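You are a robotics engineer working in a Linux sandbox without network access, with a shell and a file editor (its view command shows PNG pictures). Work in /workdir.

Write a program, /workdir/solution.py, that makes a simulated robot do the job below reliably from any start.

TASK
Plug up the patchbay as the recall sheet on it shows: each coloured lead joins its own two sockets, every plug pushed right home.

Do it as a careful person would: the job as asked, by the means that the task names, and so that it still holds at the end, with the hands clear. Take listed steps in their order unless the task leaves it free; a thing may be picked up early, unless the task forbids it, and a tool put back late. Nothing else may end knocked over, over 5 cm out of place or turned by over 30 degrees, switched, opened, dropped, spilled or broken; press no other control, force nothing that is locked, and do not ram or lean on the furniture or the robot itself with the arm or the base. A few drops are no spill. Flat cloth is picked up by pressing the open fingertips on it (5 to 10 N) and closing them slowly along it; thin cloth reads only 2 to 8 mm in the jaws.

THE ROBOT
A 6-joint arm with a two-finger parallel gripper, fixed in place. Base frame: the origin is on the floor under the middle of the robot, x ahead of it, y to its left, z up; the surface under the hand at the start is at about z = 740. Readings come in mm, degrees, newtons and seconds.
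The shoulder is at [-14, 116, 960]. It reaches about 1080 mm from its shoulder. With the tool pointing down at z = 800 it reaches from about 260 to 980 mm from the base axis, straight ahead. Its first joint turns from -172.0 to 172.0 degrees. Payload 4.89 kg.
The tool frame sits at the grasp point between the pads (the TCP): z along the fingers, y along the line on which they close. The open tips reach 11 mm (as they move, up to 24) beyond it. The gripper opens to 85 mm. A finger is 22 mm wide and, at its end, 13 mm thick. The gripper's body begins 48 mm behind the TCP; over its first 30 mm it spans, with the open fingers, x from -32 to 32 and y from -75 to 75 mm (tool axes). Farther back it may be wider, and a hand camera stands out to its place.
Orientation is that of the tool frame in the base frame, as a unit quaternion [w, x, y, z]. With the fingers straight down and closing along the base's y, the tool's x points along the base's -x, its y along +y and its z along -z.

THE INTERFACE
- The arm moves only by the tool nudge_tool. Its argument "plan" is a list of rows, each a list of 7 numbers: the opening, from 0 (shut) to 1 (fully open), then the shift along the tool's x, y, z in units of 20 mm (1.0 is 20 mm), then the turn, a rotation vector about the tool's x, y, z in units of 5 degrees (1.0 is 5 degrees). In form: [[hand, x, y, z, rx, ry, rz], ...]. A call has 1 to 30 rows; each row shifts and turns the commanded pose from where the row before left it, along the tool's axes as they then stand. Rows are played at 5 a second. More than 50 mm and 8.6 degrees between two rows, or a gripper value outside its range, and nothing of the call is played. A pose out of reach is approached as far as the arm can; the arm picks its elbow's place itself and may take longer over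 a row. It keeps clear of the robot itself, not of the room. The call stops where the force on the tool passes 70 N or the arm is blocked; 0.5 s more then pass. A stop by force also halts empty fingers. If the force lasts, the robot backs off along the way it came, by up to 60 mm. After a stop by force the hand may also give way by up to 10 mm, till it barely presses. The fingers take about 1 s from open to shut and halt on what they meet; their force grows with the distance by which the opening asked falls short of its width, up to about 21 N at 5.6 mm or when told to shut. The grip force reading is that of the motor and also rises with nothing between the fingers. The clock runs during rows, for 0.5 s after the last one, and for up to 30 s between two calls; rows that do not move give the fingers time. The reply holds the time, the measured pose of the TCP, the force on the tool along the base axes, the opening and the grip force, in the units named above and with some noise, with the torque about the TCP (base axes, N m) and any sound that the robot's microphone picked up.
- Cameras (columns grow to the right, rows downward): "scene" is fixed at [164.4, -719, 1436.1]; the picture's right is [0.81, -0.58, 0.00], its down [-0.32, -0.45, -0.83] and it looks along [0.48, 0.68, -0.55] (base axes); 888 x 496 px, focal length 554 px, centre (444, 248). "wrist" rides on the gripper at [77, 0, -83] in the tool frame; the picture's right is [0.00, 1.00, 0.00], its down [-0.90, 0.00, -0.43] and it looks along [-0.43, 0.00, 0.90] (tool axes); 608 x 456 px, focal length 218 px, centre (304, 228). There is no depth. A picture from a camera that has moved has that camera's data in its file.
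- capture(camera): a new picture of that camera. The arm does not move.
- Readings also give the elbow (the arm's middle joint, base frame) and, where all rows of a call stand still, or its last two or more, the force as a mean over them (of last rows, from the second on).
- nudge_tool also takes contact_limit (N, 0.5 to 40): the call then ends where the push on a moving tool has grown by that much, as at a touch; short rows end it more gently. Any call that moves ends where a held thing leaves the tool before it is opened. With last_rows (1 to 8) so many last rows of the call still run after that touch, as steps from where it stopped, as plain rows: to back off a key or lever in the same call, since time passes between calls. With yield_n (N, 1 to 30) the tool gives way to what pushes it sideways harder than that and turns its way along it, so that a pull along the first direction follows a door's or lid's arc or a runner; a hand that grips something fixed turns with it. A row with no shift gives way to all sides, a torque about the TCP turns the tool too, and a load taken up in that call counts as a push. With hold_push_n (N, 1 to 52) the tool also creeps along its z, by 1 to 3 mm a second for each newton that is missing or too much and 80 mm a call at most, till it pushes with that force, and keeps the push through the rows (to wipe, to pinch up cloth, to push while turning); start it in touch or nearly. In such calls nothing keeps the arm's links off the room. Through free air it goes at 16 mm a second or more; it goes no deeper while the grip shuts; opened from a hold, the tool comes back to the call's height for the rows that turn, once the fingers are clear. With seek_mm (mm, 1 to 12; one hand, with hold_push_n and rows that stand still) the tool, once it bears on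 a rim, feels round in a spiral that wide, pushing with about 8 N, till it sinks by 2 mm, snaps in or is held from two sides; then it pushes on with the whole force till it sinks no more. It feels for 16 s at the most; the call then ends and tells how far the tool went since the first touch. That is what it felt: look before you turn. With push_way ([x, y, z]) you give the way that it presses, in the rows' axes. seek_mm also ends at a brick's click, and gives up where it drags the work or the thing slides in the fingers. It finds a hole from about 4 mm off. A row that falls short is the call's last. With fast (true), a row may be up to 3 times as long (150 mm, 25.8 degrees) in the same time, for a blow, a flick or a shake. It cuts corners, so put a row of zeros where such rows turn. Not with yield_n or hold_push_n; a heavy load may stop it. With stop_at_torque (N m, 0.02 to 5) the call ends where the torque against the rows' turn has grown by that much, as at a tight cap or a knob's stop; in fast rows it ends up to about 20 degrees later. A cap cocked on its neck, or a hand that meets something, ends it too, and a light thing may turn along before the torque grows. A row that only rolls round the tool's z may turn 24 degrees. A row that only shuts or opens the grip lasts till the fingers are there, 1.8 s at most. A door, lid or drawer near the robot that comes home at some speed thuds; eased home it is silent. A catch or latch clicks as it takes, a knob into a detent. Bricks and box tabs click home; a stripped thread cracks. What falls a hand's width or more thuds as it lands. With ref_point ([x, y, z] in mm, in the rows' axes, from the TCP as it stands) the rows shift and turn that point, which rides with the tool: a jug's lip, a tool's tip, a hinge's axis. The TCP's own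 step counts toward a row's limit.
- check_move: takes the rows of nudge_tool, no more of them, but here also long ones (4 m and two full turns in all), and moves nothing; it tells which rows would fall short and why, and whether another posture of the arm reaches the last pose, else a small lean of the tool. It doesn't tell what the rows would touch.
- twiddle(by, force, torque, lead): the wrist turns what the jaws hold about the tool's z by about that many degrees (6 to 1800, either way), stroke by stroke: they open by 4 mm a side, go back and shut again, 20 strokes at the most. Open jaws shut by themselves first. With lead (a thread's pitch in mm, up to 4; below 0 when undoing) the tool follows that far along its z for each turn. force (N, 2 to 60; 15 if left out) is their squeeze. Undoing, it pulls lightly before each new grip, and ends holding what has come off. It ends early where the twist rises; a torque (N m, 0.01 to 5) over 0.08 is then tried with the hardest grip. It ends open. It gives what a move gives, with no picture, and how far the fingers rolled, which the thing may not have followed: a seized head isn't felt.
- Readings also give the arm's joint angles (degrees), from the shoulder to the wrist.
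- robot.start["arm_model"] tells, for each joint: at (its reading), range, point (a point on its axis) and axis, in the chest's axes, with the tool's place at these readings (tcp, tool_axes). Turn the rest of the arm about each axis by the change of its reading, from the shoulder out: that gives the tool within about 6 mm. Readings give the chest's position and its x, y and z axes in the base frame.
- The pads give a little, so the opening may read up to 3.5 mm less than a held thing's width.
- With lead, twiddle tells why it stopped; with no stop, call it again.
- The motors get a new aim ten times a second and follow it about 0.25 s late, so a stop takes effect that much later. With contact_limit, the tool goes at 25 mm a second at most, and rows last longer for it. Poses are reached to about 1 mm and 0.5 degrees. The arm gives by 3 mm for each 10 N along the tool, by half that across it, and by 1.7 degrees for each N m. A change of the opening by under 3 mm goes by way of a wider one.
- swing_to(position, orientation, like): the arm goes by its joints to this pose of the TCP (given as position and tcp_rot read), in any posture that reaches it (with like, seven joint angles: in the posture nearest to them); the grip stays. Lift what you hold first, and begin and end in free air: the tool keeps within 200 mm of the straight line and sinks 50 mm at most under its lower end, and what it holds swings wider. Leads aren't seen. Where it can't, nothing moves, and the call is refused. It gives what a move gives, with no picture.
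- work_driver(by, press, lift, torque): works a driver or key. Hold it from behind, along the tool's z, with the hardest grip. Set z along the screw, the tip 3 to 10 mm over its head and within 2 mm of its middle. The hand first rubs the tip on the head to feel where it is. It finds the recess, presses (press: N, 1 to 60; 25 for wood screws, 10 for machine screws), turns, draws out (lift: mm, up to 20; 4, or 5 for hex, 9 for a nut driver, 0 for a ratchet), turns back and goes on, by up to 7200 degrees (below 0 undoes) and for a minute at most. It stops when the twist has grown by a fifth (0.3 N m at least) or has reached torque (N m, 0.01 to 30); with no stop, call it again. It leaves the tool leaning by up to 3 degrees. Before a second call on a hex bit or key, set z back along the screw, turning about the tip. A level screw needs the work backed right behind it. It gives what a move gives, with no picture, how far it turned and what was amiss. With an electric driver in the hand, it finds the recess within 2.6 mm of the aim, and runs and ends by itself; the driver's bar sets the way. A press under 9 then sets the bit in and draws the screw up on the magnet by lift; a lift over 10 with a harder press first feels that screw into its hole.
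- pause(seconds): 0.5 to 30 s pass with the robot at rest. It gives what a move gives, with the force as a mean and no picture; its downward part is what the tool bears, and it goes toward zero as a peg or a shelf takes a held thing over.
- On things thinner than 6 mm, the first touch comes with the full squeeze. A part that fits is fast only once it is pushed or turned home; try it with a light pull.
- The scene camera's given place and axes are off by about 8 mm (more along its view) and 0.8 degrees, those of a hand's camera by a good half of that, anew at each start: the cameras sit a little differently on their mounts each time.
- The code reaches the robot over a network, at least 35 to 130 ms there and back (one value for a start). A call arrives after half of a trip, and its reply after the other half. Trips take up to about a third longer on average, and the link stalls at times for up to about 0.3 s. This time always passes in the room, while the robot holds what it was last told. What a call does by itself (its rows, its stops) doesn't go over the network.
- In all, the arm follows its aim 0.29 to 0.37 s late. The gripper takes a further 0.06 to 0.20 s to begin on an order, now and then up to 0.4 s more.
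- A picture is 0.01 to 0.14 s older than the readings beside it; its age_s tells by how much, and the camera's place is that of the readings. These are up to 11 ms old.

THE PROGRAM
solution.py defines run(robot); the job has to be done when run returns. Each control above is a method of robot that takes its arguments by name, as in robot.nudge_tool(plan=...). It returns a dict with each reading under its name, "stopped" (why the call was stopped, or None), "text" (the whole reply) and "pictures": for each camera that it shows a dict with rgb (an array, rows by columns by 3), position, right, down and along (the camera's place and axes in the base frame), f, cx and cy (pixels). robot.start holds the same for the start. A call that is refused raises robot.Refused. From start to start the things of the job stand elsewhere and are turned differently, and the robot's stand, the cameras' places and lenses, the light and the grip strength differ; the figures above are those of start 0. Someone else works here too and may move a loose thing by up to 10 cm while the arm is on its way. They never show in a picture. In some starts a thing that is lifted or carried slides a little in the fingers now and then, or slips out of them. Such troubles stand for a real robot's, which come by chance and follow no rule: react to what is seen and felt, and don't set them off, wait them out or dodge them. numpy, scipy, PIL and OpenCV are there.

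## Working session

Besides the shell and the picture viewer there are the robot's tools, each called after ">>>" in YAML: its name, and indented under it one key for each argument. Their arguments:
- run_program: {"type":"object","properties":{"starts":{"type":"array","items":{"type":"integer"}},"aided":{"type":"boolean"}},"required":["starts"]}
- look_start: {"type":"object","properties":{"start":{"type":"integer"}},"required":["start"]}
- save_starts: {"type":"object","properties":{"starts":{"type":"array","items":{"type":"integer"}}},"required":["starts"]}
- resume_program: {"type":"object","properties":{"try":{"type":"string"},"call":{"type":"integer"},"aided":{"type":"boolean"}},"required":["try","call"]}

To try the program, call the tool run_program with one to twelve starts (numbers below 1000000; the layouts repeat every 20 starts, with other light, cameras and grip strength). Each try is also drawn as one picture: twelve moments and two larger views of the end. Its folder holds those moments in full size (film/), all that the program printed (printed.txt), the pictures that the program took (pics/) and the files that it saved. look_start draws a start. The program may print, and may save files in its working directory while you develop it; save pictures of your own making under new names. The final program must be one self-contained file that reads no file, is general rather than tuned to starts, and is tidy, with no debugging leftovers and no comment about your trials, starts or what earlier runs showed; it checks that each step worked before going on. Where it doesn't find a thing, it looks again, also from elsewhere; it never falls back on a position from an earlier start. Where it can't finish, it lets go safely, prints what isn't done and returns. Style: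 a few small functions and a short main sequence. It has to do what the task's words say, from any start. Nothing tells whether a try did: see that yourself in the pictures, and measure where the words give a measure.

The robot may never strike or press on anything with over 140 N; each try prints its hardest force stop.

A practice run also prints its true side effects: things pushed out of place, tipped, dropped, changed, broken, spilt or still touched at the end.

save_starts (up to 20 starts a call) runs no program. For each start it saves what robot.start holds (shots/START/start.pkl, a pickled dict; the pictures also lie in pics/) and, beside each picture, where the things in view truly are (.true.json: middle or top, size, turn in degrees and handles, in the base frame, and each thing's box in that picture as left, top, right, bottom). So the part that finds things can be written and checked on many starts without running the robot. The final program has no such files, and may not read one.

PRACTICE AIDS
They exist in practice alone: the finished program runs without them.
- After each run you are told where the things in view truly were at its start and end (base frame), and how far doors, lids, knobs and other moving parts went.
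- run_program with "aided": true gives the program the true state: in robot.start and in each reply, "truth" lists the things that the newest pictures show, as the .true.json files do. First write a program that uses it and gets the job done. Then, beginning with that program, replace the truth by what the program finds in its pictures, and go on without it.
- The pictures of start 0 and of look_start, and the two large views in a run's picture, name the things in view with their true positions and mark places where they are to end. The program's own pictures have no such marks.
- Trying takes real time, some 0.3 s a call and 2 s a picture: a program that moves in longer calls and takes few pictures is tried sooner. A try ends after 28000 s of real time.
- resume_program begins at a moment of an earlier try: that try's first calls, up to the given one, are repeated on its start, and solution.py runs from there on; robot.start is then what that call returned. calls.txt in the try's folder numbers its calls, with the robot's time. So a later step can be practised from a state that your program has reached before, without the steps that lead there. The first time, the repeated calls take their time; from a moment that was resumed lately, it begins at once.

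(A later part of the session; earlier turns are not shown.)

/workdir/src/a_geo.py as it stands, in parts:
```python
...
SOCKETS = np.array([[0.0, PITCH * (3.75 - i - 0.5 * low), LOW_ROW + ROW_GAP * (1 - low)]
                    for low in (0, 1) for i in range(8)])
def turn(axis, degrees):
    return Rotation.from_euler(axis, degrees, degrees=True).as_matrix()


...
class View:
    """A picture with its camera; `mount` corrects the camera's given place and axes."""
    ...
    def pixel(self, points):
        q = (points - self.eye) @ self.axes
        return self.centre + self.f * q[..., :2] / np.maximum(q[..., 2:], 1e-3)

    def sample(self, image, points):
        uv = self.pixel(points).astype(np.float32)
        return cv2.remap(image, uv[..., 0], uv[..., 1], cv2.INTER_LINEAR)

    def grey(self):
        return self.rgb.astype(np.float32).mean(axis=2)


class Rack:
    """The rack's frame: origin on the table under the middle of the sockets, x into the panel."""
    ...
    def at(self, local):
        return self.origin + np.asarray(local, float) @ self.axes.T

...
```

>>> run_program:
  starts: [21,22,23,24,26,27,32,34,36,37,39]
  aided: true

```text
start 21: the program ran to its end; ended at 35 s after 26 calls; force stops 0; side effects: none; picture: runs/006_start21/film.png
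truly, at the start (base frame, mm): green patch lead middle [534.0, 254.0, 745.0]; green jack plug middle [664.0, 288.0, 747.0], turned -82.0 degrees; green jack plug middle [680.0, 253.0, 747.0], turned -83.0 degrees; red patch lead middle [512.0, 193.0, 745.0]; red jack plug middle [654.0, 176.0, 747.0], turned -109.0 degrees; red jack plug middle [640.0, 139.0, 747.0], turned -103.0 degrees; white patch lead middle [484.0, 24.0, 743.0]; white jack plug middle [612.0, 62.0, 747.0], turned -83.0 degrees; white jack plug middle [632.0, 20.0, 747.0], turned -83.0 degrees; yellow patch lead middle [490.0, -51.0, 743.0]; yellow jack plug middle [638.0, -43.0, 747.0], turned -95.0 degrees; yellow jack plug middle [619.0, -86.0, 747.0], turned -95.0 degrees; blue patch lead middle [481.0, -164.0, 743.0]; blue jack plug middle [611.0, -136.0, 747.0], turned -88.0 degrees; blue jack plug middle [628.0, -179.0, 747.0], turned -88.0 degrees; pink patch lead middle [444.0, -295.0, 744.0]
truly, at the end (base frame, mm): green patch lead middle [534.0, 254.0, 745.0]; green jack plug middle [664.0, 288.0, 747.0], turned -82.0 degrees; green jack plug middle [680.0, 253.0, 747.0], turned -83.0 degrees; red patch lead middle [512.0, 193.0, 745.0]; red jack plug middle [654.0, 176.0, 747.0], turned -109.0 degrees; red jack plug middle [640.0, 139.0, 747.0], turned -103.0 degrees; white patch lead middle [484.0, 24.0, 743.0]; white jack plug middle [612.0, 62.0, 747.0], turned -83.0 degrees; white jack plug middle [632.0, 20.0, 747.0], turned -83.0 degrees; yellow patch lead middle [490.0, -51.0, 743.0]; yellow jack plug middle [638.0, -43.0, 747.0], turned -95.0 degrees; yellow jack plug middle [619.0, -86.0, 747.0], turned -95.0 degrees; blue patch lead middle [481.0, -164.0, 743.0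]; blue jack plug middle [611.0, -136.0, 747.0], turned -88.0 degrees; blue jack plug middle [628.0, -179.0, 747.0], turned -88.0 degrees; pink patch lead middle [444.0, -295.0, 744.0]
[ 697.  -113.   740.    -1.4] 97.446915
[ 695.9 -112.5  735.2   -1.6] [ 0.   -0.    0.    0.2  -0.07 -0.22] [16] 0.019449537061248634
[ 701.74 -108.77  739.39   -1.24] [ 0.92  5.76  3.32  0.24  0.32 -0.34] [16, 14, 14, 15] 0.07188773047033692

start 22: the program ran to its end; ended at 35 s after 26 calls; force stops 0; side effects: none; picture: runs/006_start22/film.png
truly, at the start (base frame, mm): green patch lead middle [452.0, 204.0, 743.0]; green jack plug middle [577.0, 250.0, 747.0], turned -80.0 degrees; green jack plug middle [601.0, 209.0, 747.0], turned -80.0 degrees; red patch lead middle [387.0, 123.0, 743.0]; red jack plug middle [534.0, 142.0, 747.0], turned -91.0 degrees; red jack plug middle [518.0, 98.0, 747.0], turned -91.0 degrees; white patch lead middle [369.0, 48.0, 743.0]; white jack plug middle [505.0, 59.0, 747.0], turned -90.0 degrees; white jack plug middle [509.0, 31.0, 747.0], turned -86.0 degrees; yellow patch lead middle [432.0, -66.0, 745.0]; yellow jack plug middle [579.0, -64.0, 747.0], turned 93.0 degrees; yellow jack plug middle [551.0, -109.0, 749.0], turned 64.0 degrees; blue patch lead middle [418.0, -137.0, 743.0]; blue jack plug middle [551.0, -134.0, 747.0], turned -99.0 degrees; blue jack plug middle [561.0, -180.0, 747.0], turned -99.0 degrees; pink patch lead middle [398.0, -225.0, 743.0]
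truly, at the end (base frame, mm): green patch lead middle [452.0, 204.0, 743.0]; green jack plug middle [577.0, 250.0, 747.0], turned -80.0 degrees; green jack plug middle [601.0, 209.0, 747.0], turned -80.0 degrees; red patch lead middle [387.0, 123.0, 743.0]; red jack plug middle [534.0, 142.0, 747.0], turned -91.0 degrees; red jack plug middle [518.0, 98.0, 747.0], turned -91.0 degrees; white patch lead middle [369.0, 48.0, 743.0]; white jack plug middle [505.0, 59.0, 747.0], turned -90.0 degrees; white jack plug middle [509.0, 31.0, 747.0], turned -86.0 degrees; yellow patch lead middle [432.0, -66.0, 745.0]; yellow jack plug middle [579.0, -64.0, 747.0], turned 93.0 degrees; yellow jack plug middle [551.0, -109.0, 749.0], turned 64.0 degrees; blue patch lead middle [418.0, -137.0, 743.0]; blue jack plug middle [551.0, -134.0, 747.0], turned -99.0 degrees; pink patch lead middle [398.0, -225.0, 743.0]; valve shield can middle [595.0, 405.0, 782.0], turned -90.0 degrees
[ 672.  -103.   740.    -9.4] 92.04221
[ 665.5 -108.5  739.9   -7.3] [ 0.   -0.    0.    0.33 -0.17 -0.56] [16] 0.007467652668580627
[ 669.02 -110.23  739.11   -7.33] [-1.44  1.18  3.71  0.46 -0.24 -0.53] [16, 16, 16, 15] 0.0202587273706456

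start 23: the program ran to its end; ended at 35 s after 26 calls; force stops 0; side effects: none; picture: runs/006_start23/film.png
truly, at the start (base frame, mm): green patch lead middle [505.0, 226.0, 743.0]; green jack plug middle [635.0, 198.0, 747.0], turned -112.0 degrees; green jack plug middle [634.0, 151.0, 747.0], turned -112.0 degrees; red patch lead middle [407.0, 42.0, 743.0]; red jack plug middle [552.0, 71.0, 747.0], turned -87.0 degrees; red jack plug middle [539.0, 26.0, 747.0], turned -87.0 degrees; white patch lead middle [449.0, -36.0, 743.0]; white jack plug middle [582.0, -37.0, 747.0], turned -100.0 degrees; white jack plug middle [589.0, -83.0, 747.0], turned -100.0 degrees; yellow patch lead middle [392.0, -223.0, 743.0]; yellow jack plug middle [516.0, -139.0, 747.0], turned -63.0 degrees; yellow jack plug middle [513.0, -175.0, 747.0], turned -58.0 degrees; blue patch lead middle [445.0, -324.0, 747.0]; blue jack plug middle [569.0, -278.0, 747.0], turned 116.0 degrees; blue jack plug middle [585.0, -317.0, 749.0], turned 85.0 degrees; pink patch lead middle [413.0, -338.0, 743.0]
truly, at the end (base frame, mm): green patch lead middle [505.0, 226.0, 743.0]; green jack plug middle [635.0, 198.0, 747.0], turned -112.0 degrees; green jack plug middle [634.0, 151.0, 747.0], turned -112.0 degrees; red patch lead middle [407.0, 42.0, 743.0]; red jack plug middle [552.0, 71.0, 747.0], turned -87.0 degrees; red jack plug middle [539.0, 26.0, 747.0], turned -87.0 degrees; white patch lead middle [449.0, -36.0, 743.0]; white jack plug middle [582.0, -37.0, 747.0], turned -100.0 degrees; white jack plug middle [589.0, -83.0, 747.0], turned -100.0 degrees; yellow patch lead middle [392.0, -223.0, 743.0]; yellow jack plug middle [516.0, -139.0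, 747.0], turned -63.0 degrees; yellow jack plug middle [513.0, -175.0, 747.0], turned -58.0 degrees; blue patch lead middle [445.0, -324.0, 747.0]; blue jack plug middle [569.0, -278.0, 747.0], turned 116.0 degrees; blue jack plug middle [585.0, -317.0, 749.0], turned 85.0 degrees; pink patch lead middle [413.0, -338.0, 743.0]
[ 6.76e+02 -2.14e+02  7.40e+02 -4.00e-01] 96.11936
[ 6.721e+02 -2.130e+02  7.397e+02 -2.000e-01] [ 0.    0.    0.    0.15 -0.1  -0.3 ] [16] 0.0029441450724334572
[ 6.6649e+02 -2.1347e+02  7.4003e+02 -1.9000e-01] [-0.59 -1.67 -5.53  0.15 -0.08 -0.34] [16, 16, 16, 16] 0.04643040086315864

start 24: the program ran to its end; ended at 40 s after 26 calls; force stops 0; side effects: none; picture: runs/006_start24/film.png
truly, at the start (base frame, mm): green patch lead middle [712.0, 128.0, 743.0]; green jack plug middle [823.0, 201.0, 747.0], turned -66.0 degrees; green jack plug middle [856.0, 167.0, 747.0], turned -66.0 degrees; red patch lead middle [615.0, 32.0, 743.0]; red jack plug middle [749.0, 95.0, 747.0], turned -70.0 degrees; red jack plug middle [744.0, 56.0, 747.0], turned -71.0 degrees; white patch lead middle [668.0, -34.0, 743.0]; white jack plug middle [795.0, 5.0, 747.0], turned -83.0 degrees; white jack plug middle [816.0, -37.0, 747.0], turned -83.0 degrees; yellow patch lead middle [612.0, -155.0, 744.0]; yellow jack plug middle [745.0, -87.0, 747.0], turned -71.0 degrees; yellow jack plug middle [742.0, -134.0, 747.0], turned -72.0 degrees; blue patch lead middle [630.0, -195.0, 745.0]; blue jack plug middle [762.0, -182.0, 747.0], turned -91.0 degrees; blue jack plug middle [775.0, -220.0, 747.0], turned -92.0 degrees; pink patch lead middle [655.0, -299.0, 743.0]
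truly, at the end (base frame, mm): green patch lead middle [712.0, 128.0, 743.0]; green jack plug middle [823.0, 201.0, 747.0], turned -66.0 degrees; green jack plug middle [856.0, 167.0, 747.0], turned -66.0 degrees; red patch lead middle [615.0, 32.0, 743.0]; red jack plug middle [749.0, 95.0, 747.0], turned -70.0 degrees; red jack plug middle [744.0, 56.0, 747.0], turned -71.0 degrees; white patch lead middle [668.0, -34.0, 743.0]; white jack plug middle [795.0, 5.0, 747.0], turned -83.0 degrees; white jack plug middle [816.0, -37.0, 747.0], turned -83.0 degrees; yellow patch lead middle [612.0, -155.0, 744.0]; yellow jack plug middle [745.0, -87.0, 747.0], turned -71.0 degrees; yellow jack plug middle [742.0, -134.0, 747.0], turned -72.0 degrees; blue patch lead middle [630.0, -195.0, 745.0]; blue jack plug middle [762.0, -182.0, 747.0], turned -91.0 degrees; blue jack plug middle [775.0, -220.0, 747.0], turned -92.0 degrees; pink patch lead middle [655.0, -299.0, 743.0]
[ 872.  -176.   740.     3.4] 90.74432
[ 876.4 -173.1  739.8    1.4] [-0.    0.   -0.   -0.11  0.04  0.11] [16] 0.011707873151294734
[ 875.82 -175.33  738.78    1.45] [-2.85 -2.05 -0.17 -0.16  0.19  0.14] [16, 16, 16, 15] 0.08068563794113004

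start 26: the program ran to its end; ended at 38 s after 26 calls; force stops 0; side effects: none; picture: runs/006_start26/film.png
truly, at the start (base frame, mm): green patch lead middle [522.0, 305.0, 743.0]; green jack plug middle [655.0, 312.0, 747.0], turned -97.0 degrees; green jack plug middle [666.0, 267.0, 747.0], turned -97.0 degrees; red patch lead middle [487.0, 160.0, 743.0]; red jack plug middle [636.0, 157.0, 747.0], turned -99.0 degrees; red jack plug middle [613.0, 117.0, 747.0], turned -99.0 degrees; white patch lead middle [424.0, 6.0, 743.0]; white jack plug middle [549.0, 51.0, 747.0], turned -80.0 degrees; white jack plug middle [573.0, 10.0, 747.0], turned -80.0 degrees; yellow patch lead middle [433.0, -93.0, 743.0]; yellow jack plug middle [577.0, -55.0, 747.0], turned -83.0 degrees; yellow jack plug middle [566.0, -101.0, 747.0], turned -83.0 degrees; blue patch lead middle [444.0, -162.0, 743.0]; blue jack plug middle [576.0, -148.0, 747.0], turned -94.0 degrees; blue jack plug middle [589.0, -193.0, 747.0], turned -94.0 degrees; pink patch lead middle [448.0, -237.0, 743.0]
truly, at the end (base frame, mm): green patch lead middle [522.0, 305.0, 743.0]; green jack plug middle [655.0, 312.0, 747.0], turned -97.0 degrees; green jack plug middle [666.0, 267.0, 747.0], turned -97.0 degrees; red patch lead middle [487.0, 160.0, 743.0]; red jack plug middle [636.0, 157.0, 747.0], turned -99.0 degrees; red jack plug middle [613.0, 117.0, 747.0], turned -99.0 degrees; white patch lead middle [424.0, 6.0, 743.0]; white jack plug middle [549.0, 51.0, 747.0], turned -80.0 degrees; white jack plug middle [573.0, 10.0, 747.0], turned -80.0 degrees; yellow patch lead middle [433.0, -93.0, 743.0]; yellow jack plug middle [577.0, -55.0, 747.0],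 turned -83.0 degrees; yellow jack plug middle [566.0, -101.0, 747.0], turned -83.0 degrees; blue patch lead middle [444.0, -162.0, 743.0]; blue jack plug middle [576.0, -148.0, 747.0], turned -94.0 degrees; blue jack plug middle [589.0, -193.0, 747.0], turned -94.0 degrees; pink patch lead middle [448.0, -237.0, 743.0]
[726. -56. 740. -11.] 95.42413
[723.8 -61.3 738.4  -8.7] [0.   0.   0.   0.18 0.02 0.05] [16] 0.008045422090788179
[727.53 -61.49 739.46  -8.81] [ 0.35  2.35  3.36  0.18 -0.04  0.07] [16, 16, 15, 15] 0.008691868240291

start 27: the program ran to its end; ended at 36 s after 26 calls; force stops 0; side effects: none; picture: runs/006_start27/film.png
truly, at the start (base frame, mm): green patch lead middle [566.0, 95.0, 746.0]; green jack plug middle [671.0, 171.0, 747.0], turned -67.0 degrees; green jack plug middle [708.0, 142.0, 747.0], turned -62.0 degrees; red patch lead middle [545.0, 70.0, 744.0]; red jack plug middle [693.0, 79.0, 747.0], turned -96.0 degrees; red jack plug middle [673.0, 30.0, 747.0], turned -97.0 degrees; white patch lead middle [505.0, -68.0, 743.0]; white jack plug middle [638.0, -55.0, 747.0], turned -94.0 degrees; white jack plug middle [650.0, -100.0, 747.0], turned -94.0 degrees; yellow patch lead middle [507.0, -134.0, 743.0]; yellow jack plug middle [654.0, -149.0, 747.0], turned -104.0 degrees; yellow jack plug middle [628.0, -187.0, 747.0], turned -104.0 degrees; blue patch lead middle [514.0, -219.0, 743.0]; blue jack plug middle [644.0, -243.0, 747.0], turned -110.0 degrees; blue jack plug middle [644.0, -290.0, 747.0], turned -110.0 degrees; pink patch lead middle [532.0, -372.0, 743.0]
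truly, at the end (base frame, mm): green patch lead middle [566.0, 95.0, 746.0]; green jack plug middle [671.0, 171.0, 747.0], turned -67.0 degrees; green jack plug middle [708.0, 142.0, 747.0], turned -62.0 degrees; red patch lead middle [545.0, 70.0, 744.0]; red jack plug middle [693.0, 79.0, 747.0], turned -96.0 degrees; red jack plug middle [673.0, 30.0, 747.0], turned -97.0 degrees; white patch lead middle [505.0, -68.0, 743.0]; white jack plug middle [638.0, -55.0, 747.0], turned -94.0 degrees; white jack plug middle [650.0, -100.0, 747.0], turned -94.0 degrees; yellow patch lead middle [507.0, -134.0, 743.0]; yellow jack plug middle [654.0, -149.0, 747.0], turned -104.0 degrees; yellow jack plug middle [628.0, -187.0, 747.0], turned -104.0 degrees; blue patch lead middle [514.0, -219.0, 743.0]; blue jack plug middle [644.0, -243.0, 747.0], turned -110.0 degrees; blue jack plug middle [644.0, -290.0, 747.0], turned -110.0 degrees; pink patch lead middle [532.0, -372.0, 743.0]
[ 755.  -165.   740.    -1.6] 92.846954
[ 756.3 -164.1  736.2   -1.9] [ 0.    0.    0.   -0.06 -0.05 -0.14] [16] 0.012355471390037565
[ 766.03 -159.93  739.07   -1.78] [ 2.97  4.71  7.29 -0.22  0.05 -0.2 ] [16, 15, 15, 15] 0.056978924387152574

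start 32: the program ran to its end; ended at 36 s after 26 calls; force stops 0; side effects: none; picture: runs/006_start32/film.png
truly, at the start (base frame, mm): green patch lead middle [412.0, 376.0, 743.0]; green jack plug middle [539.0, 337.0, 747.0], turned -117.0 degrees; green jack plug middle [533.0, 291.0, 747.0], turned -117.0 degrees; red patch lead middle [407.0, 170.0, 745.0]; red jack plug middle [547.0, 219.0, 747.0], turned -79.0 degrees; red jack plug middle [539.0, 182.0, 747.0], turned -78.0 degrees; white patch lead middle [375.0, 128.0, 744.0]; white jack plug middle [504.0, 107.0, 747.0], turned -107.0 degrees; white jack plug middle [509.0, 62.0, 747.0], turned -107.0 degrees; yellow patch lead middle [402.0, -27.0, 743.0]; yellow jack plug middle [549.0, -8.0, 747.0], turned -91.0 degrees; yellow jack plug middle [533.0, -52.0, 747.0], turned -91.0 degrees; blue patch lead middle [423.0, -118.0, 743.0]; blue jack plug middle [553.0, -89.0, 747.0], turned -87.0 degrees; blue jack plug middle [571.0, -132.0, 747.0], turned -87.0 degrees; pink patch lead middle [432.0, -217.0, 743.0]
truly, at the end (base frame, mm): green patch lead middle [412.0, 376.0, 743.0]; green jack plug middle [539.0, 337.0, 747.0], turned -117.0 degrees; green jack plug middle [533.0, 291.0, 747.0], turned -117.0 degrees; red patch lead middle [407.0, 170.0, 745.0]; red jack plug middle [547.0, 219.0, 747.0], turned -79.0 degrees; red jack plug middle [539.0, 182.0, 747.0], turned -78.0 degrees; white patch lead middle [375.0, 128.0, 744.0]; white jack plug middle [504.0, 107.0, 747.0], turned -107.0 degrees; white jack plug middle [509.0, 62.0, 747.0], turned -107.0 degrees; yellow patch lead middle [402.0, -27.0, 743.0]; yellow jack plug middle [549.0, -8.0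, 747.0], turned -91.0 degrees; yellow jack plug middle [533.0, -52.0, 747.0], turned -91.0 degrees; blue patch lead middle [423.0, -118.0, 743.0]; blue jack plug middle [553.0, -89.0, 747.0], turned -87.0 degrees; blue jack plug middle [571.0, -132.0, 747.0], turned -87.0 degrees; pink patch lead middle [432.0, -217.0, 743.0]
[664.   -4.  740.   -8.6] 95.11481
[664.7  -3.8 736.6  -8.9] [-0.    0.   -0.   -0.12  0.08  0.23] [16] 0.004525000149101288
[670.38  -3.48 740.07  -8.69] [-1.01  4.79  4.31 -0.12  0.3   0.14] [16, 15, 14, 15] 0.14925496976820796

start 34: the program ran to its end; ended at 35 s after 26 calls; force stops 0; side effects: none; picture: runs/006_start34/film.png
truly, at the start (base frame, mm): green patch lead middle [452.0, 307.0, 743.0]; green jack plug middle [583.0, 330.0, 747.0], turned -90.0 degrees; green jack plug middle [599.0, 286.0, 747.0], turned -90.0 degrees; red patch lead middle [578.0, 374.0, 743.0]; red jack plug middle [723.0, 344.0, 747.0], turned -110.0 degrees; red jack plug middle [693.0, 308.0, 747.0], turned -110.0 degrees; white patch lead middle [447.0, 161.0, 743.0]; white jack plug middle [578.0, 182.0, 747.0], turned -91.0 degrees; white jack plug middle [594.0, 138.0, 747.0], turned -91.0 degrees; yellow patch lead middle [469.0, 32.0, 745.0]; yellow jack plug middle [610.0, 73.0, 747.0], turned -81.0 degrees; yellow jack plug middle [600.0, 45.0, 747.0], turned -78.0 degrees; blue patch lead middle [456.0, -26.0, 744.0]; blue jack plug middle [586.0, -36.0, 747.0], turned -104.0 degrees; blue jack plug middle [599.0, -69.0, 747.0], turned -100.0 degrees; pink patch lead middle [433.0, -148.0, 743.0]
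truly, at the end (base frame, mm): green patch lead middle [452.0, 307.0, 743.0]; green jack plug middle [583.0, 330.0, 747.0], turned -90.0 degrees; green jack plug middle [599.0, 286.0, 747.0], turned -90.0 degrees; red patch lead middle [578.0, 374.0, 743.0]; red jack plug middle [723.0, 344.0, 747.0], turned -110.0 degrees; red jack plug middle [693.0, 308.0, 747.0], turned -110.0 degrees; white patch lead middle [447.0, 161.0, 743.0]; white jack plug middle [578.0, 182.0, 747.0], turned -91.0 degrees; white jack plug middle [594.0, 138.0, 747.0], turned -91.0 degrees; yellow patch lead middle [469.0, 32.0, 745.0]; yellow jack plug middle [610.0, 73.0, 747.0], turned -81.0 degrees; yellow jack plug middle [600.0, 45.0, 747.0], turned -78.0 degrees; blue patch lead middle [456.0, -26.0, 744.0]; blue jack plug middle [586.0, -36.0, 747.0], turned -104.0 degrees; blue jack plug middle [599.0, -69.0, 747.0], turned -100.0 degrees; pink patch lead middle [433.0, -148.0, 743.0]
[ 7.04e+02 -6.00e+01  7.40e+02  4.00e-01] 95.80972
[702.9 -60.7 739.    1.3] [ 0.   -0.    0.    0.01  0.12  0.35] [16] 0.006188405744978809
[697.5  -62.13 740.28   1.14] [-0.58 -1.22 -5.5  -0.07 -0.03  0.42] [16, 16, 16, 15] 0.13773706006969633

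start 36: the program ran to its end; ended at 37 s after 26 calls; force stops 0; side effects: none; picture: runs/006_start36/film.png
truly, at the start (base frame, mm): green patch lead middle [486.0, 275.0, 743.0]; green jack plug middle [615.0, 242.0, 747.0], turned -114.0 degrees; green jack plug middle [612.0, 195.0, 747.0], turned -114.0 degrees; red patch lead middle [311.0, 9.0, 744.0]; red jack plug middle [456.0, 52.0, 747.0], turned -81.0 degrees; red jack plug middle [442.0, -16.0, 747.0], turned -89.0 degrees; white patch lead middle [434.0, 51.0, 743.0]; white jack plug middle [569.0, 49.0, 747.0], turned -99.0 degrees; white jack plug middle [572.0, 6.0, 747.0], turned -95.0 degrees; yellow patch lead middle [443.0, -65.0, 743.0]; yellow jack plug middle [589.0, -98.0, 747.0], turned -115.0 degrees; yellow jack plug middle [555.0, -131.0, 747.0], turned -115.0 degrees; blue patch lead middle [414.0, -213.0, 743.0]; blue jack plug middle [543.0, -182.0, 747.0], turned -86.0 degrees; blue jack plug middle [562.0, -224.0, 747.0], turned -86.0 degrees; pink patch lead middle [398.0, -308.0, 743.0]
truly, at the end (base frame, mm): green patch lead middle [486.0, 275.0, 743.0]; green jack plug middle [615.0, 242.0, 747.0], turned -114.0 degrees; green jack plug middle [612.0, 195.0, 747.0], turned -114.0 degrees; red patch lead middle [311.0, 9.0, 744.0]; red jack plug middle [456.0, 52.0, 747.0], turned -81.0 degrees; red jack plug middle [442.0, -16.0, 747.0], turned -89.0 degrees; white patch lead middle [434.0, 51.0, 743.0]; white jack plug middle [569.0, 49.0, 747.0], turned -99.0 degrees; white jack plug middle [572.0, 6.0, 747.0], turned -95.0 degrees; yellow patch lead middle [443.0, -65.0, 743.0]; yellow jack plug middle [589.0, -98.0, 747.0],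 turned -115.0 degrees; yellow jack plug middle [555.0, -131.0, 747.0], turned -115.0 degrees; blue patch lead middle [414.0, -213.0, 743.0]; blue jack plug middle [543.0, -182.0, 747.0], turned -86.0 degrees; blue jack plug middle [562.0, -224.0, 747.0], turned -86.0 degrees; pink patch lead middle [398.0, -308.0, 743.0]
[ 643.  -210.   740.     2.6] 95.45827
[ 645.5 -209.6  740.7    1.7] [ 0.   -0.    0.   -0.01  0.02  0.06] [16] 0.0002580276497212708
[ 649.46 -208.32  739.14    1.47] [ 2.63  0.27  5.3   0.01 -0.23  0.15] [16, 16, 15, 16] 0.04134592960114958

start 37: the program ran to its end; ended at 36 s after 26 calls; force stops 0; side effects: none; picture: runs/006_start37/film.png
truly, at the start (base frame, mm): green patch lead middle [467.0, 178.0, 745.0]; green jack plug middle [595.0, 144.0, 747.0], turned -115.0 degrees; green jack plug middle [591.0, 96.0, 747.0], turned -117.0 degrees; red patch lead middle [563.0, 116.0, 743.0]; red jack plug middle [710.0, 94.0, 747.0], turned -107.0 degrees; red jack plug middle [682.0, 56.0, 747.0], turned -107.0 degrees; white patch lead middle [491.0, -29.0, 743.0]; white jack plug middle [623.0, -38.0, 747.0], turned -104.0 degrees; white jack plug middle [629.0, -84.0, 747.0], turned -104.0 degrees; yellow patch lead middle [519.0, -116.0, 743.0]; yellow jack plug middle [663.0, -154.0, 747.0], turned -113.0 degrees; yellow jack plug middle [631.0, -189.0, 747.0], turned -113.0 degrees; blue patch lead middle [444.0, -276.0, 743.0]; blue jack plug middle [573.0, -243.0, 747.0], turned -86.0 degrees; blue jack plug middle [592.0, -286.0, 747.0], turned -86.0 degrees; pink patch lead middle [484.0, -335.0, 743.0]
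truly, at the end (base frame, mm): green patch lead middle [467.0, 178.0, 745.0]; green jack plug middle [595.0, 144.0, 747.0], turned -115.0 degrees; green jack plug middle [591.0, 96.0, 747.0], turned -117.0 degrees; red patch lead middle [563.0, 116.0, 743.0]; red jack plug middle [710.0, 94.0, 747.0], turned -107.0 degrees; red jack plug middle [682.0, 56.0, 747.0], turned -107.0 degrees; white patch lead middle [491.0, -29.0, 743.0]; white jack plug middle [623.0, -38.0, 747.0], turned -104.0 degrees; white jack plug middle [629.0, -84.0, 747.0], turned -104.0 degrees; yellow patch lead middle [519.0, -116.0, 743.0]; yellow jack plug middle [663.0, -154.0, 747.0], turned -113.0 degrees; yellow jack plug middle [631.0, -189.0, 747.0], turned -113.0 degrees; blue patch lead middle [444.0, -276.0, 743.0]; blue jack plug middle [573.0, -243.0, 747.0], turned -86.0 degrees; blue jack plug middle [592.0, -286.0, 747.0], turned -86.0 degrees; pink patch lead middle [484.0, -335.0, 743.0]
[ 737.  -204.   740.     0.8] 83.080444
[ 7.546e+02 -2.197e+02  7.299e+02 -2.000e-01] [-0.   -0.    0.   -0.03 -0.06 -0.16] [16] 0.010935750658161852
[ 7.4752e+02 -2.2151e+02  7.3945e+02 -5.8000e-01] [ 0.29  7.55 -8.66  0.11 -0.38 -0.  ] [16, 15, 14, 14] 0.023466044752652238

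start 39: the program ran to its end; ended at 36 s after 26 calls; force stops 0; side effects: none; picture: runs/006_start39/film.png
truly, at the start (base frame, mm): green patch lead middle [563.0, 271.0, 745.0]; green jack plug middle [689.0, 311.0, 747.0], turned -85.0 degrees; green jack plug middle [713.0, 267.0, 747.0], turned -82.0 degrees; red patch lead middle [517.0, 258.0, 746.0]; red jack plug middle [659.0, 211.0, 747.0], turned -121.0 degrees; red jack plug middle [620.0, 172.0, 747.0], turned -121.0 degrees; white patch lead middle [452.0, 145.0, 745.0]; white jack plug middle [582.0, 145.0, 749.0], turned 96.0 degrees; white jack plug middle [593.0, 113.0, 747.0], turned 73.0 degrees; yellow patch lead middle [532.0, 41.0, 743.0]; yellow jack plug middle [675.0, 3.0, 747.0], turned -109.0 degrees; yellow jack plug middle [642.0, -32.0, 747.0], turned -114.0 degrees; blue patch lead middle [527.0, -138.0, 743.0]; blue jack plug middle [654.0, -100.0, 747.0], turned -84.0 degrees; blue jack plug middle [675.0, -142.0, 747.0], turned -84.0 degrees; pink patch lead middle [415.0, -198.0, 743.0]
truly, at the end (base frame, mm): green patch lead middle [563.0, 271.0, 745.0]; green jack plug middle [689.0, 311.0, 747.0], turned -85.0 degrees; green jack plug middle [713.0, 267.0, 747.0], turned -82.0 degrees; red patch lead middle [517.0, 258.0, 746.0]; red jack plug middle [659.0, 211.0, 747.0], turned -121.0 degrees; red jack plug middle [620.0, 172.0, 747.0], turned -121.0 degrees; white patch lead middle [452.0, 145.0, 745.0]; white jack plug middle [582.0, 145.0, 749.0], turned 96.0 degrees; white jack plug middle [593.0, 113.0, 747.0], turned 73.0 degrees; yellow patch lead middle [532.0, 41.0, 743.0]; yellow jack plug middle [675.0, 3.0, 747.0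], turned -109.0 degrees; yellow jack plug middle [642.0, -32.0, 747.0], turned -114.0 degrees; blue patch lead middle [527.0, -138.0, 743.0]; blue jack plug middle [654.0, -100.0, 747.0], turned -84.0 degrees; blue jack plug middle [675.0, -142.0, 747.0], turned -84.0 degrees; pink patch lead middle [415.0, -198.0, 743.0]
[742.  -57.  740.    1.2] 92.767395
[744.7 -56.2 735.1   1.2] [ 0.   -0.   -0.   -0.1  -0.05 -0.15] [16] 0.0032037877290633787
[736.72 -58.94 739.51   1.06] [-1.42 -0.89 -9.38 -0.38 -0.18 -0.1 ] [16, 16, 16, 15] 0.07071857635916956
```

```bash
cd /workdir; cat > tmp/load.py <<'E'
import pickle,glob,sys,time
exec(open('/workdir/src/a_geo.py').read())
np.set_printoptions(precision=2,suppress=True,linewidth=160)
SV={int(f.split('start')[1].split('/')[0]):pickle.load(open(f,'rb')) for f in sorted(glob.glob('/workdir/runs/00[56]*/survey.pkl'))}
def grid(ims,cols,out='/workdir/tmp/a.png',sc=1):
    H=max(i.shape[0] for i in ims); W=max(i.shape[1] for i in ims)
    ims=[np.pad(i,((0,H-i.shape[0]+2),(0,W-i.shape[1]+2),(0,0))) for i in ims]
    while len(ims)%cols: ims.append(ims[0]*0)
    im=np.vstack([np.hstack(ims[i:i+cols]) for i in range(0,len(ims),cols)])[:,:,::-1]
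    cv2.imwrite(out,cv2.resize(im,None,fx=sc,fy=sc,interpolation=cv2.INTER_AREA if sc<1 else cv2.INTER_CUBIC))
E
python3 - <<'E'
exec(open('/workdir/tmp/load.py').read())
grid([SV[s][k]['pic']['rgb'] for s in (9,22,39) for k in ('sheet','top0','top3')],3)
E
```

```text
(no output)
```

View /workdir/tmp/a.png

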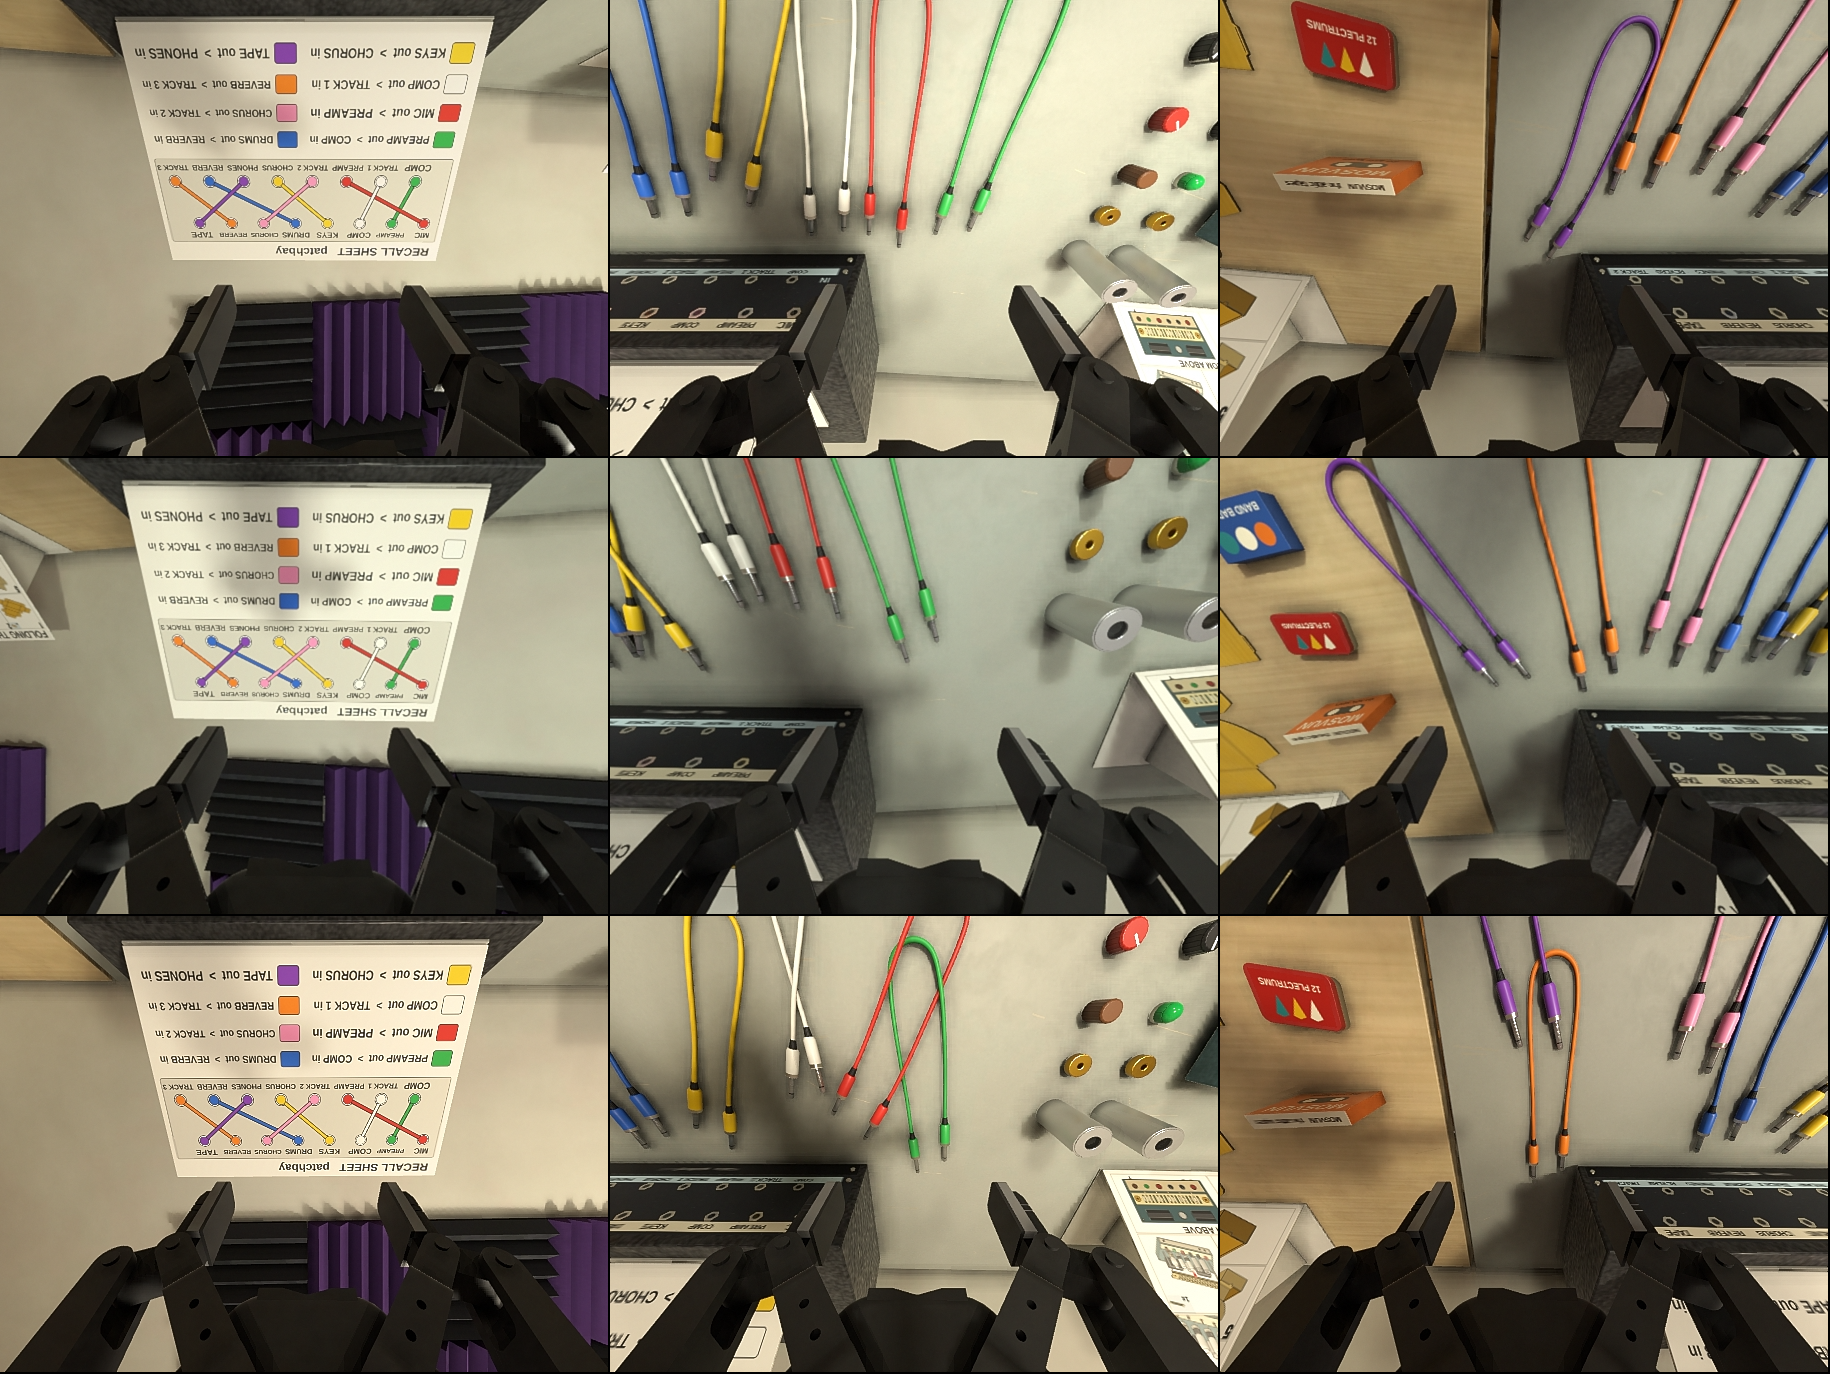

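```bash
cd /workdir; python3 - <<'E'
exec(open('/workdir/tmp/load.py').read())
from scipy.optimize import minimize
ims=[]
for s in (9,22,39,24):
    D=SV[s]; rack=Rack(D['rack']); A=View(D['sheet']['pic'],D['mount']); B=View(D['cal0']['pic'],D['mount'])
    def pts(q,y,h): 
        a=np.radians(q[1]); return rack.at(np.stack([q[0]+h*np.sin(a),y,150+h*np.cos(a)],-1))
    y,h=np.meshgrid(np.arange(170,-170,-1.),np.arange(110,10,-1.))
    def c(q):
        a=A.sample(cv2.GaussianBlur(A.grey(),(0,0),1),pts(q,y,h)); b=B.sample(cv2.GaussianBlur(B.grey(),(0,0),1),pts(q,y,h)); return -np.corrcoef(a.ravel(),b.ravel())[0,1]
    q0=min(((x,l) for x in range(0,50,2) for l in range(10,36,2)),key=c)
    q=minimize(c,q0,method='Nelder-Mead').x; print(s,q,c(q))
    y,h=np.meshgrid(np.arange(220,-220,-.5),np.arange(330,150,-.5))
    ims.append(A.sample(A.rgb,pts([22,20] if 0 else q,y,h)))
grid(ims,2)
E
```

```text
9 [16.59 22.37] -0.6044627511369655
22 [14.26 24.77] -0.25340732512430475
39 [18.   20.83] -0.41916628583401383
24 [17.9  20.96] -0.37031464836486405
```

View /workdir/tmp/a.png

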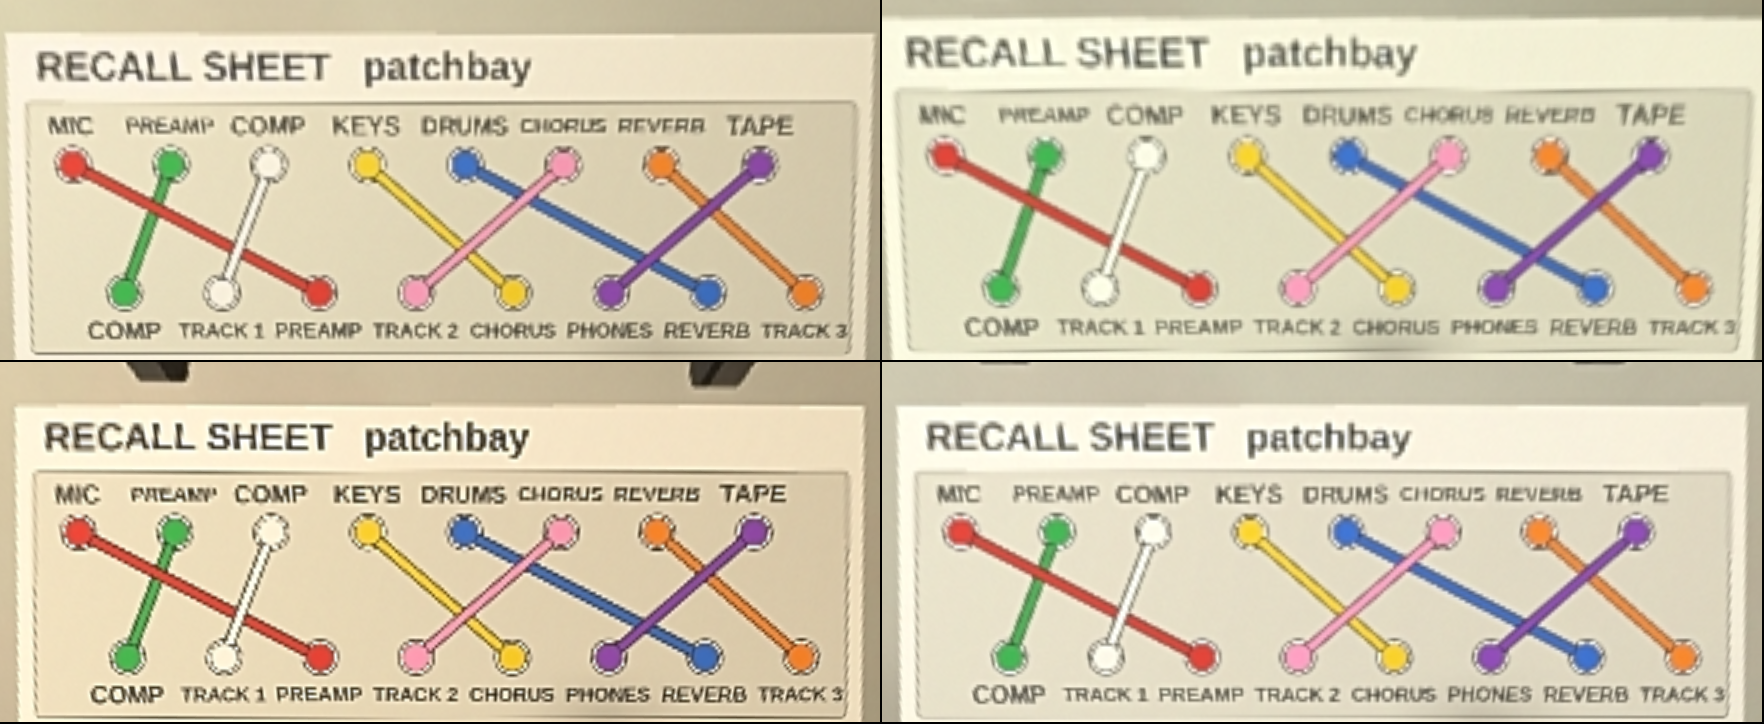

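```bash
cd /workdir; python3 - <<'E'
exec(open('/workdir/tmp/load.py').read())
import collections
def sheetpts(rack,y,h):
    a=np.radians(20.7); return rack.at(np.stack([18+h*np.sin(a),y+0*h,150+h*np.cos(a)+0*y],-1))
acc=collections.defaultdict(list)
def hsv(c):
    return cv2.cvtColor(np.float32(c).reshape(1,-1,3)/255,cv2.COLOR_RGB2HSV)[0]
for s,D in SV.items():
    rack=Rack(D['rack']); A=View(D['sheet']['pic'],D['mount'])
    y,h=np.meshgrid(np.arange(190,-190,-2.),np.arange(270,20,-2.))
    paper=np.median(A.sample(A.rgb,sheetpts(rack,y,h)).reshape(-1,3),axis=0); gain=paper.mean()/paper
    dots=A.sample(A.rgb,sheetpts(rack,(SOCKETS[:8,1]*48/52)[None],np.full((1,8),244.5)))[0]*gain
    for n,c in zip('red green white yellow blue pink orange purple'.split(),hsv(dots)): acc['S'+n].append(c)
    for k in D:
        if k[:3] not in('top','low'): continue
        V=View(D[k]['pic'],D['mount'])
        for t in D[k]['truth']:
            if 'plug' not in t['name']: continue
            yaw=t['yaw']+90 if t['yaw']<0 else t['yaw']-90
            d=turn('z',yaw)[:,0]; P=np.array(t['centre'])-d*np.arange(4,20,2)[:,None]
            uv=V.pixel(P).mean(0)
            if not(40<uv[0]<570 and 15<uv[1]<240): continue
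            c=np.median(V.sample(V.rgb,P[None])[0],axis=0)*gain
            acc[t['name'].split()[0]].append(hsv(c)[0])
            if 'white' in t['name']:
                y,x=np.meshgrid(np.arange(-40,40,2.),np.arange(-40,40,2.)); tb=np.median(V.sample(V.rgb,np.array(t['centre'])+np.stack([x,y,0*x],-1)).reshape(-1,3),axis=0)*gain
                acc['table'].append(hsv(tb)[0]); acc['ratio'].append(c/tb)
    print(s,paper,end='; ')
print()
for k,v in acc.items():
    v=np.array(v)
    if 'red' in k: v[:,0]=(v[:,0]+180)%360-180
    print(k,len(v),*[np.percentile(v[:,i],[2,50,98]) for i in range(3)])
grid([cv2.resize(SV[s]['low1']['pic']['rgb'][40:300,150:458],None,fx=2,fy=2,interpolation=cv2.INTER_CUBIC) for s in (9,22,39,24,27,34)],3)
E
```

```text
9 [220. 208. 180.]; 21 [185. 183. 170.]; 22 [223. 218. 191.]; 23 [206. 204. 185.]; 24 [227. 219. 197.]; 26 [229. 212. 179.]; 27 [228. 217. 195.]; 32 [204. 201. 184.]; 34 [171. 173. 169.]; 36 [199. 192. 164.]; 37 [189. 189. 171.]; 39 [228. 210. 179.]; 
Sred 12 [0.88 1.55 2.43] [0.7  0.7  0.72] [0.72 0.83 0.87]
Sgreen 12 [133.45 134.55 135.14] [0.64 0.65 0.66] [0.59 0.68 0.71]
Swhite 12 [206.37 217.15 226.49] [0.04 0.06 0.08] [0.82 0.94 1.  ]
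Syellow 12 [49.35 50.2  51.97] [0.76 0.8  0.82] [0.77 0.88 0.93]
Sblue 12 [220.43 220.71 221.3 ] [0.73 0.74 0.75] [0.73 0.85 0.91]
Spink 12 [320.81 322.33 324.46] [0.35 0.36 0.38] [0.78 0.89 0.94]
Sorange 12 [26.01 27.27 28.14] [0.78 0.79 0.8 ] [0.75 0.87 0.93]
Spurple 12 [268.22 269.44 270.44] [0.62 0.62 0.64] [0.62 0.72 0.79]
green 62 [132.34 134.83 138.38] [0.44 0.62 0.69] [0.46 0.61 0.85]
red 74 [-1.71  1.5   2.78] [0.51 0.69 0.76] [0.53 0.7  0.91]
white 110 [ 73.47 217.35 332.68] [0.01 0.04 0.13] [0.47 0.78 1.04]
table 110 [ 20.79 152.41 192.7 ] [0.02 0.03 0.08] [0.3  0.48 0.62]
ratio 110 [1.15 1.64 2.09] [1.1  1.63 2.17] [1.13 1.7  2.29]
yellow 112 [46.66 49.06 51.6 ] [0.6  0.78 0.88] [0.45 0.76 0.94]
blue 117 [219.3  221.95 223.99] [0.61 0.73 0.78] [0.36 0.7  0.96]
```

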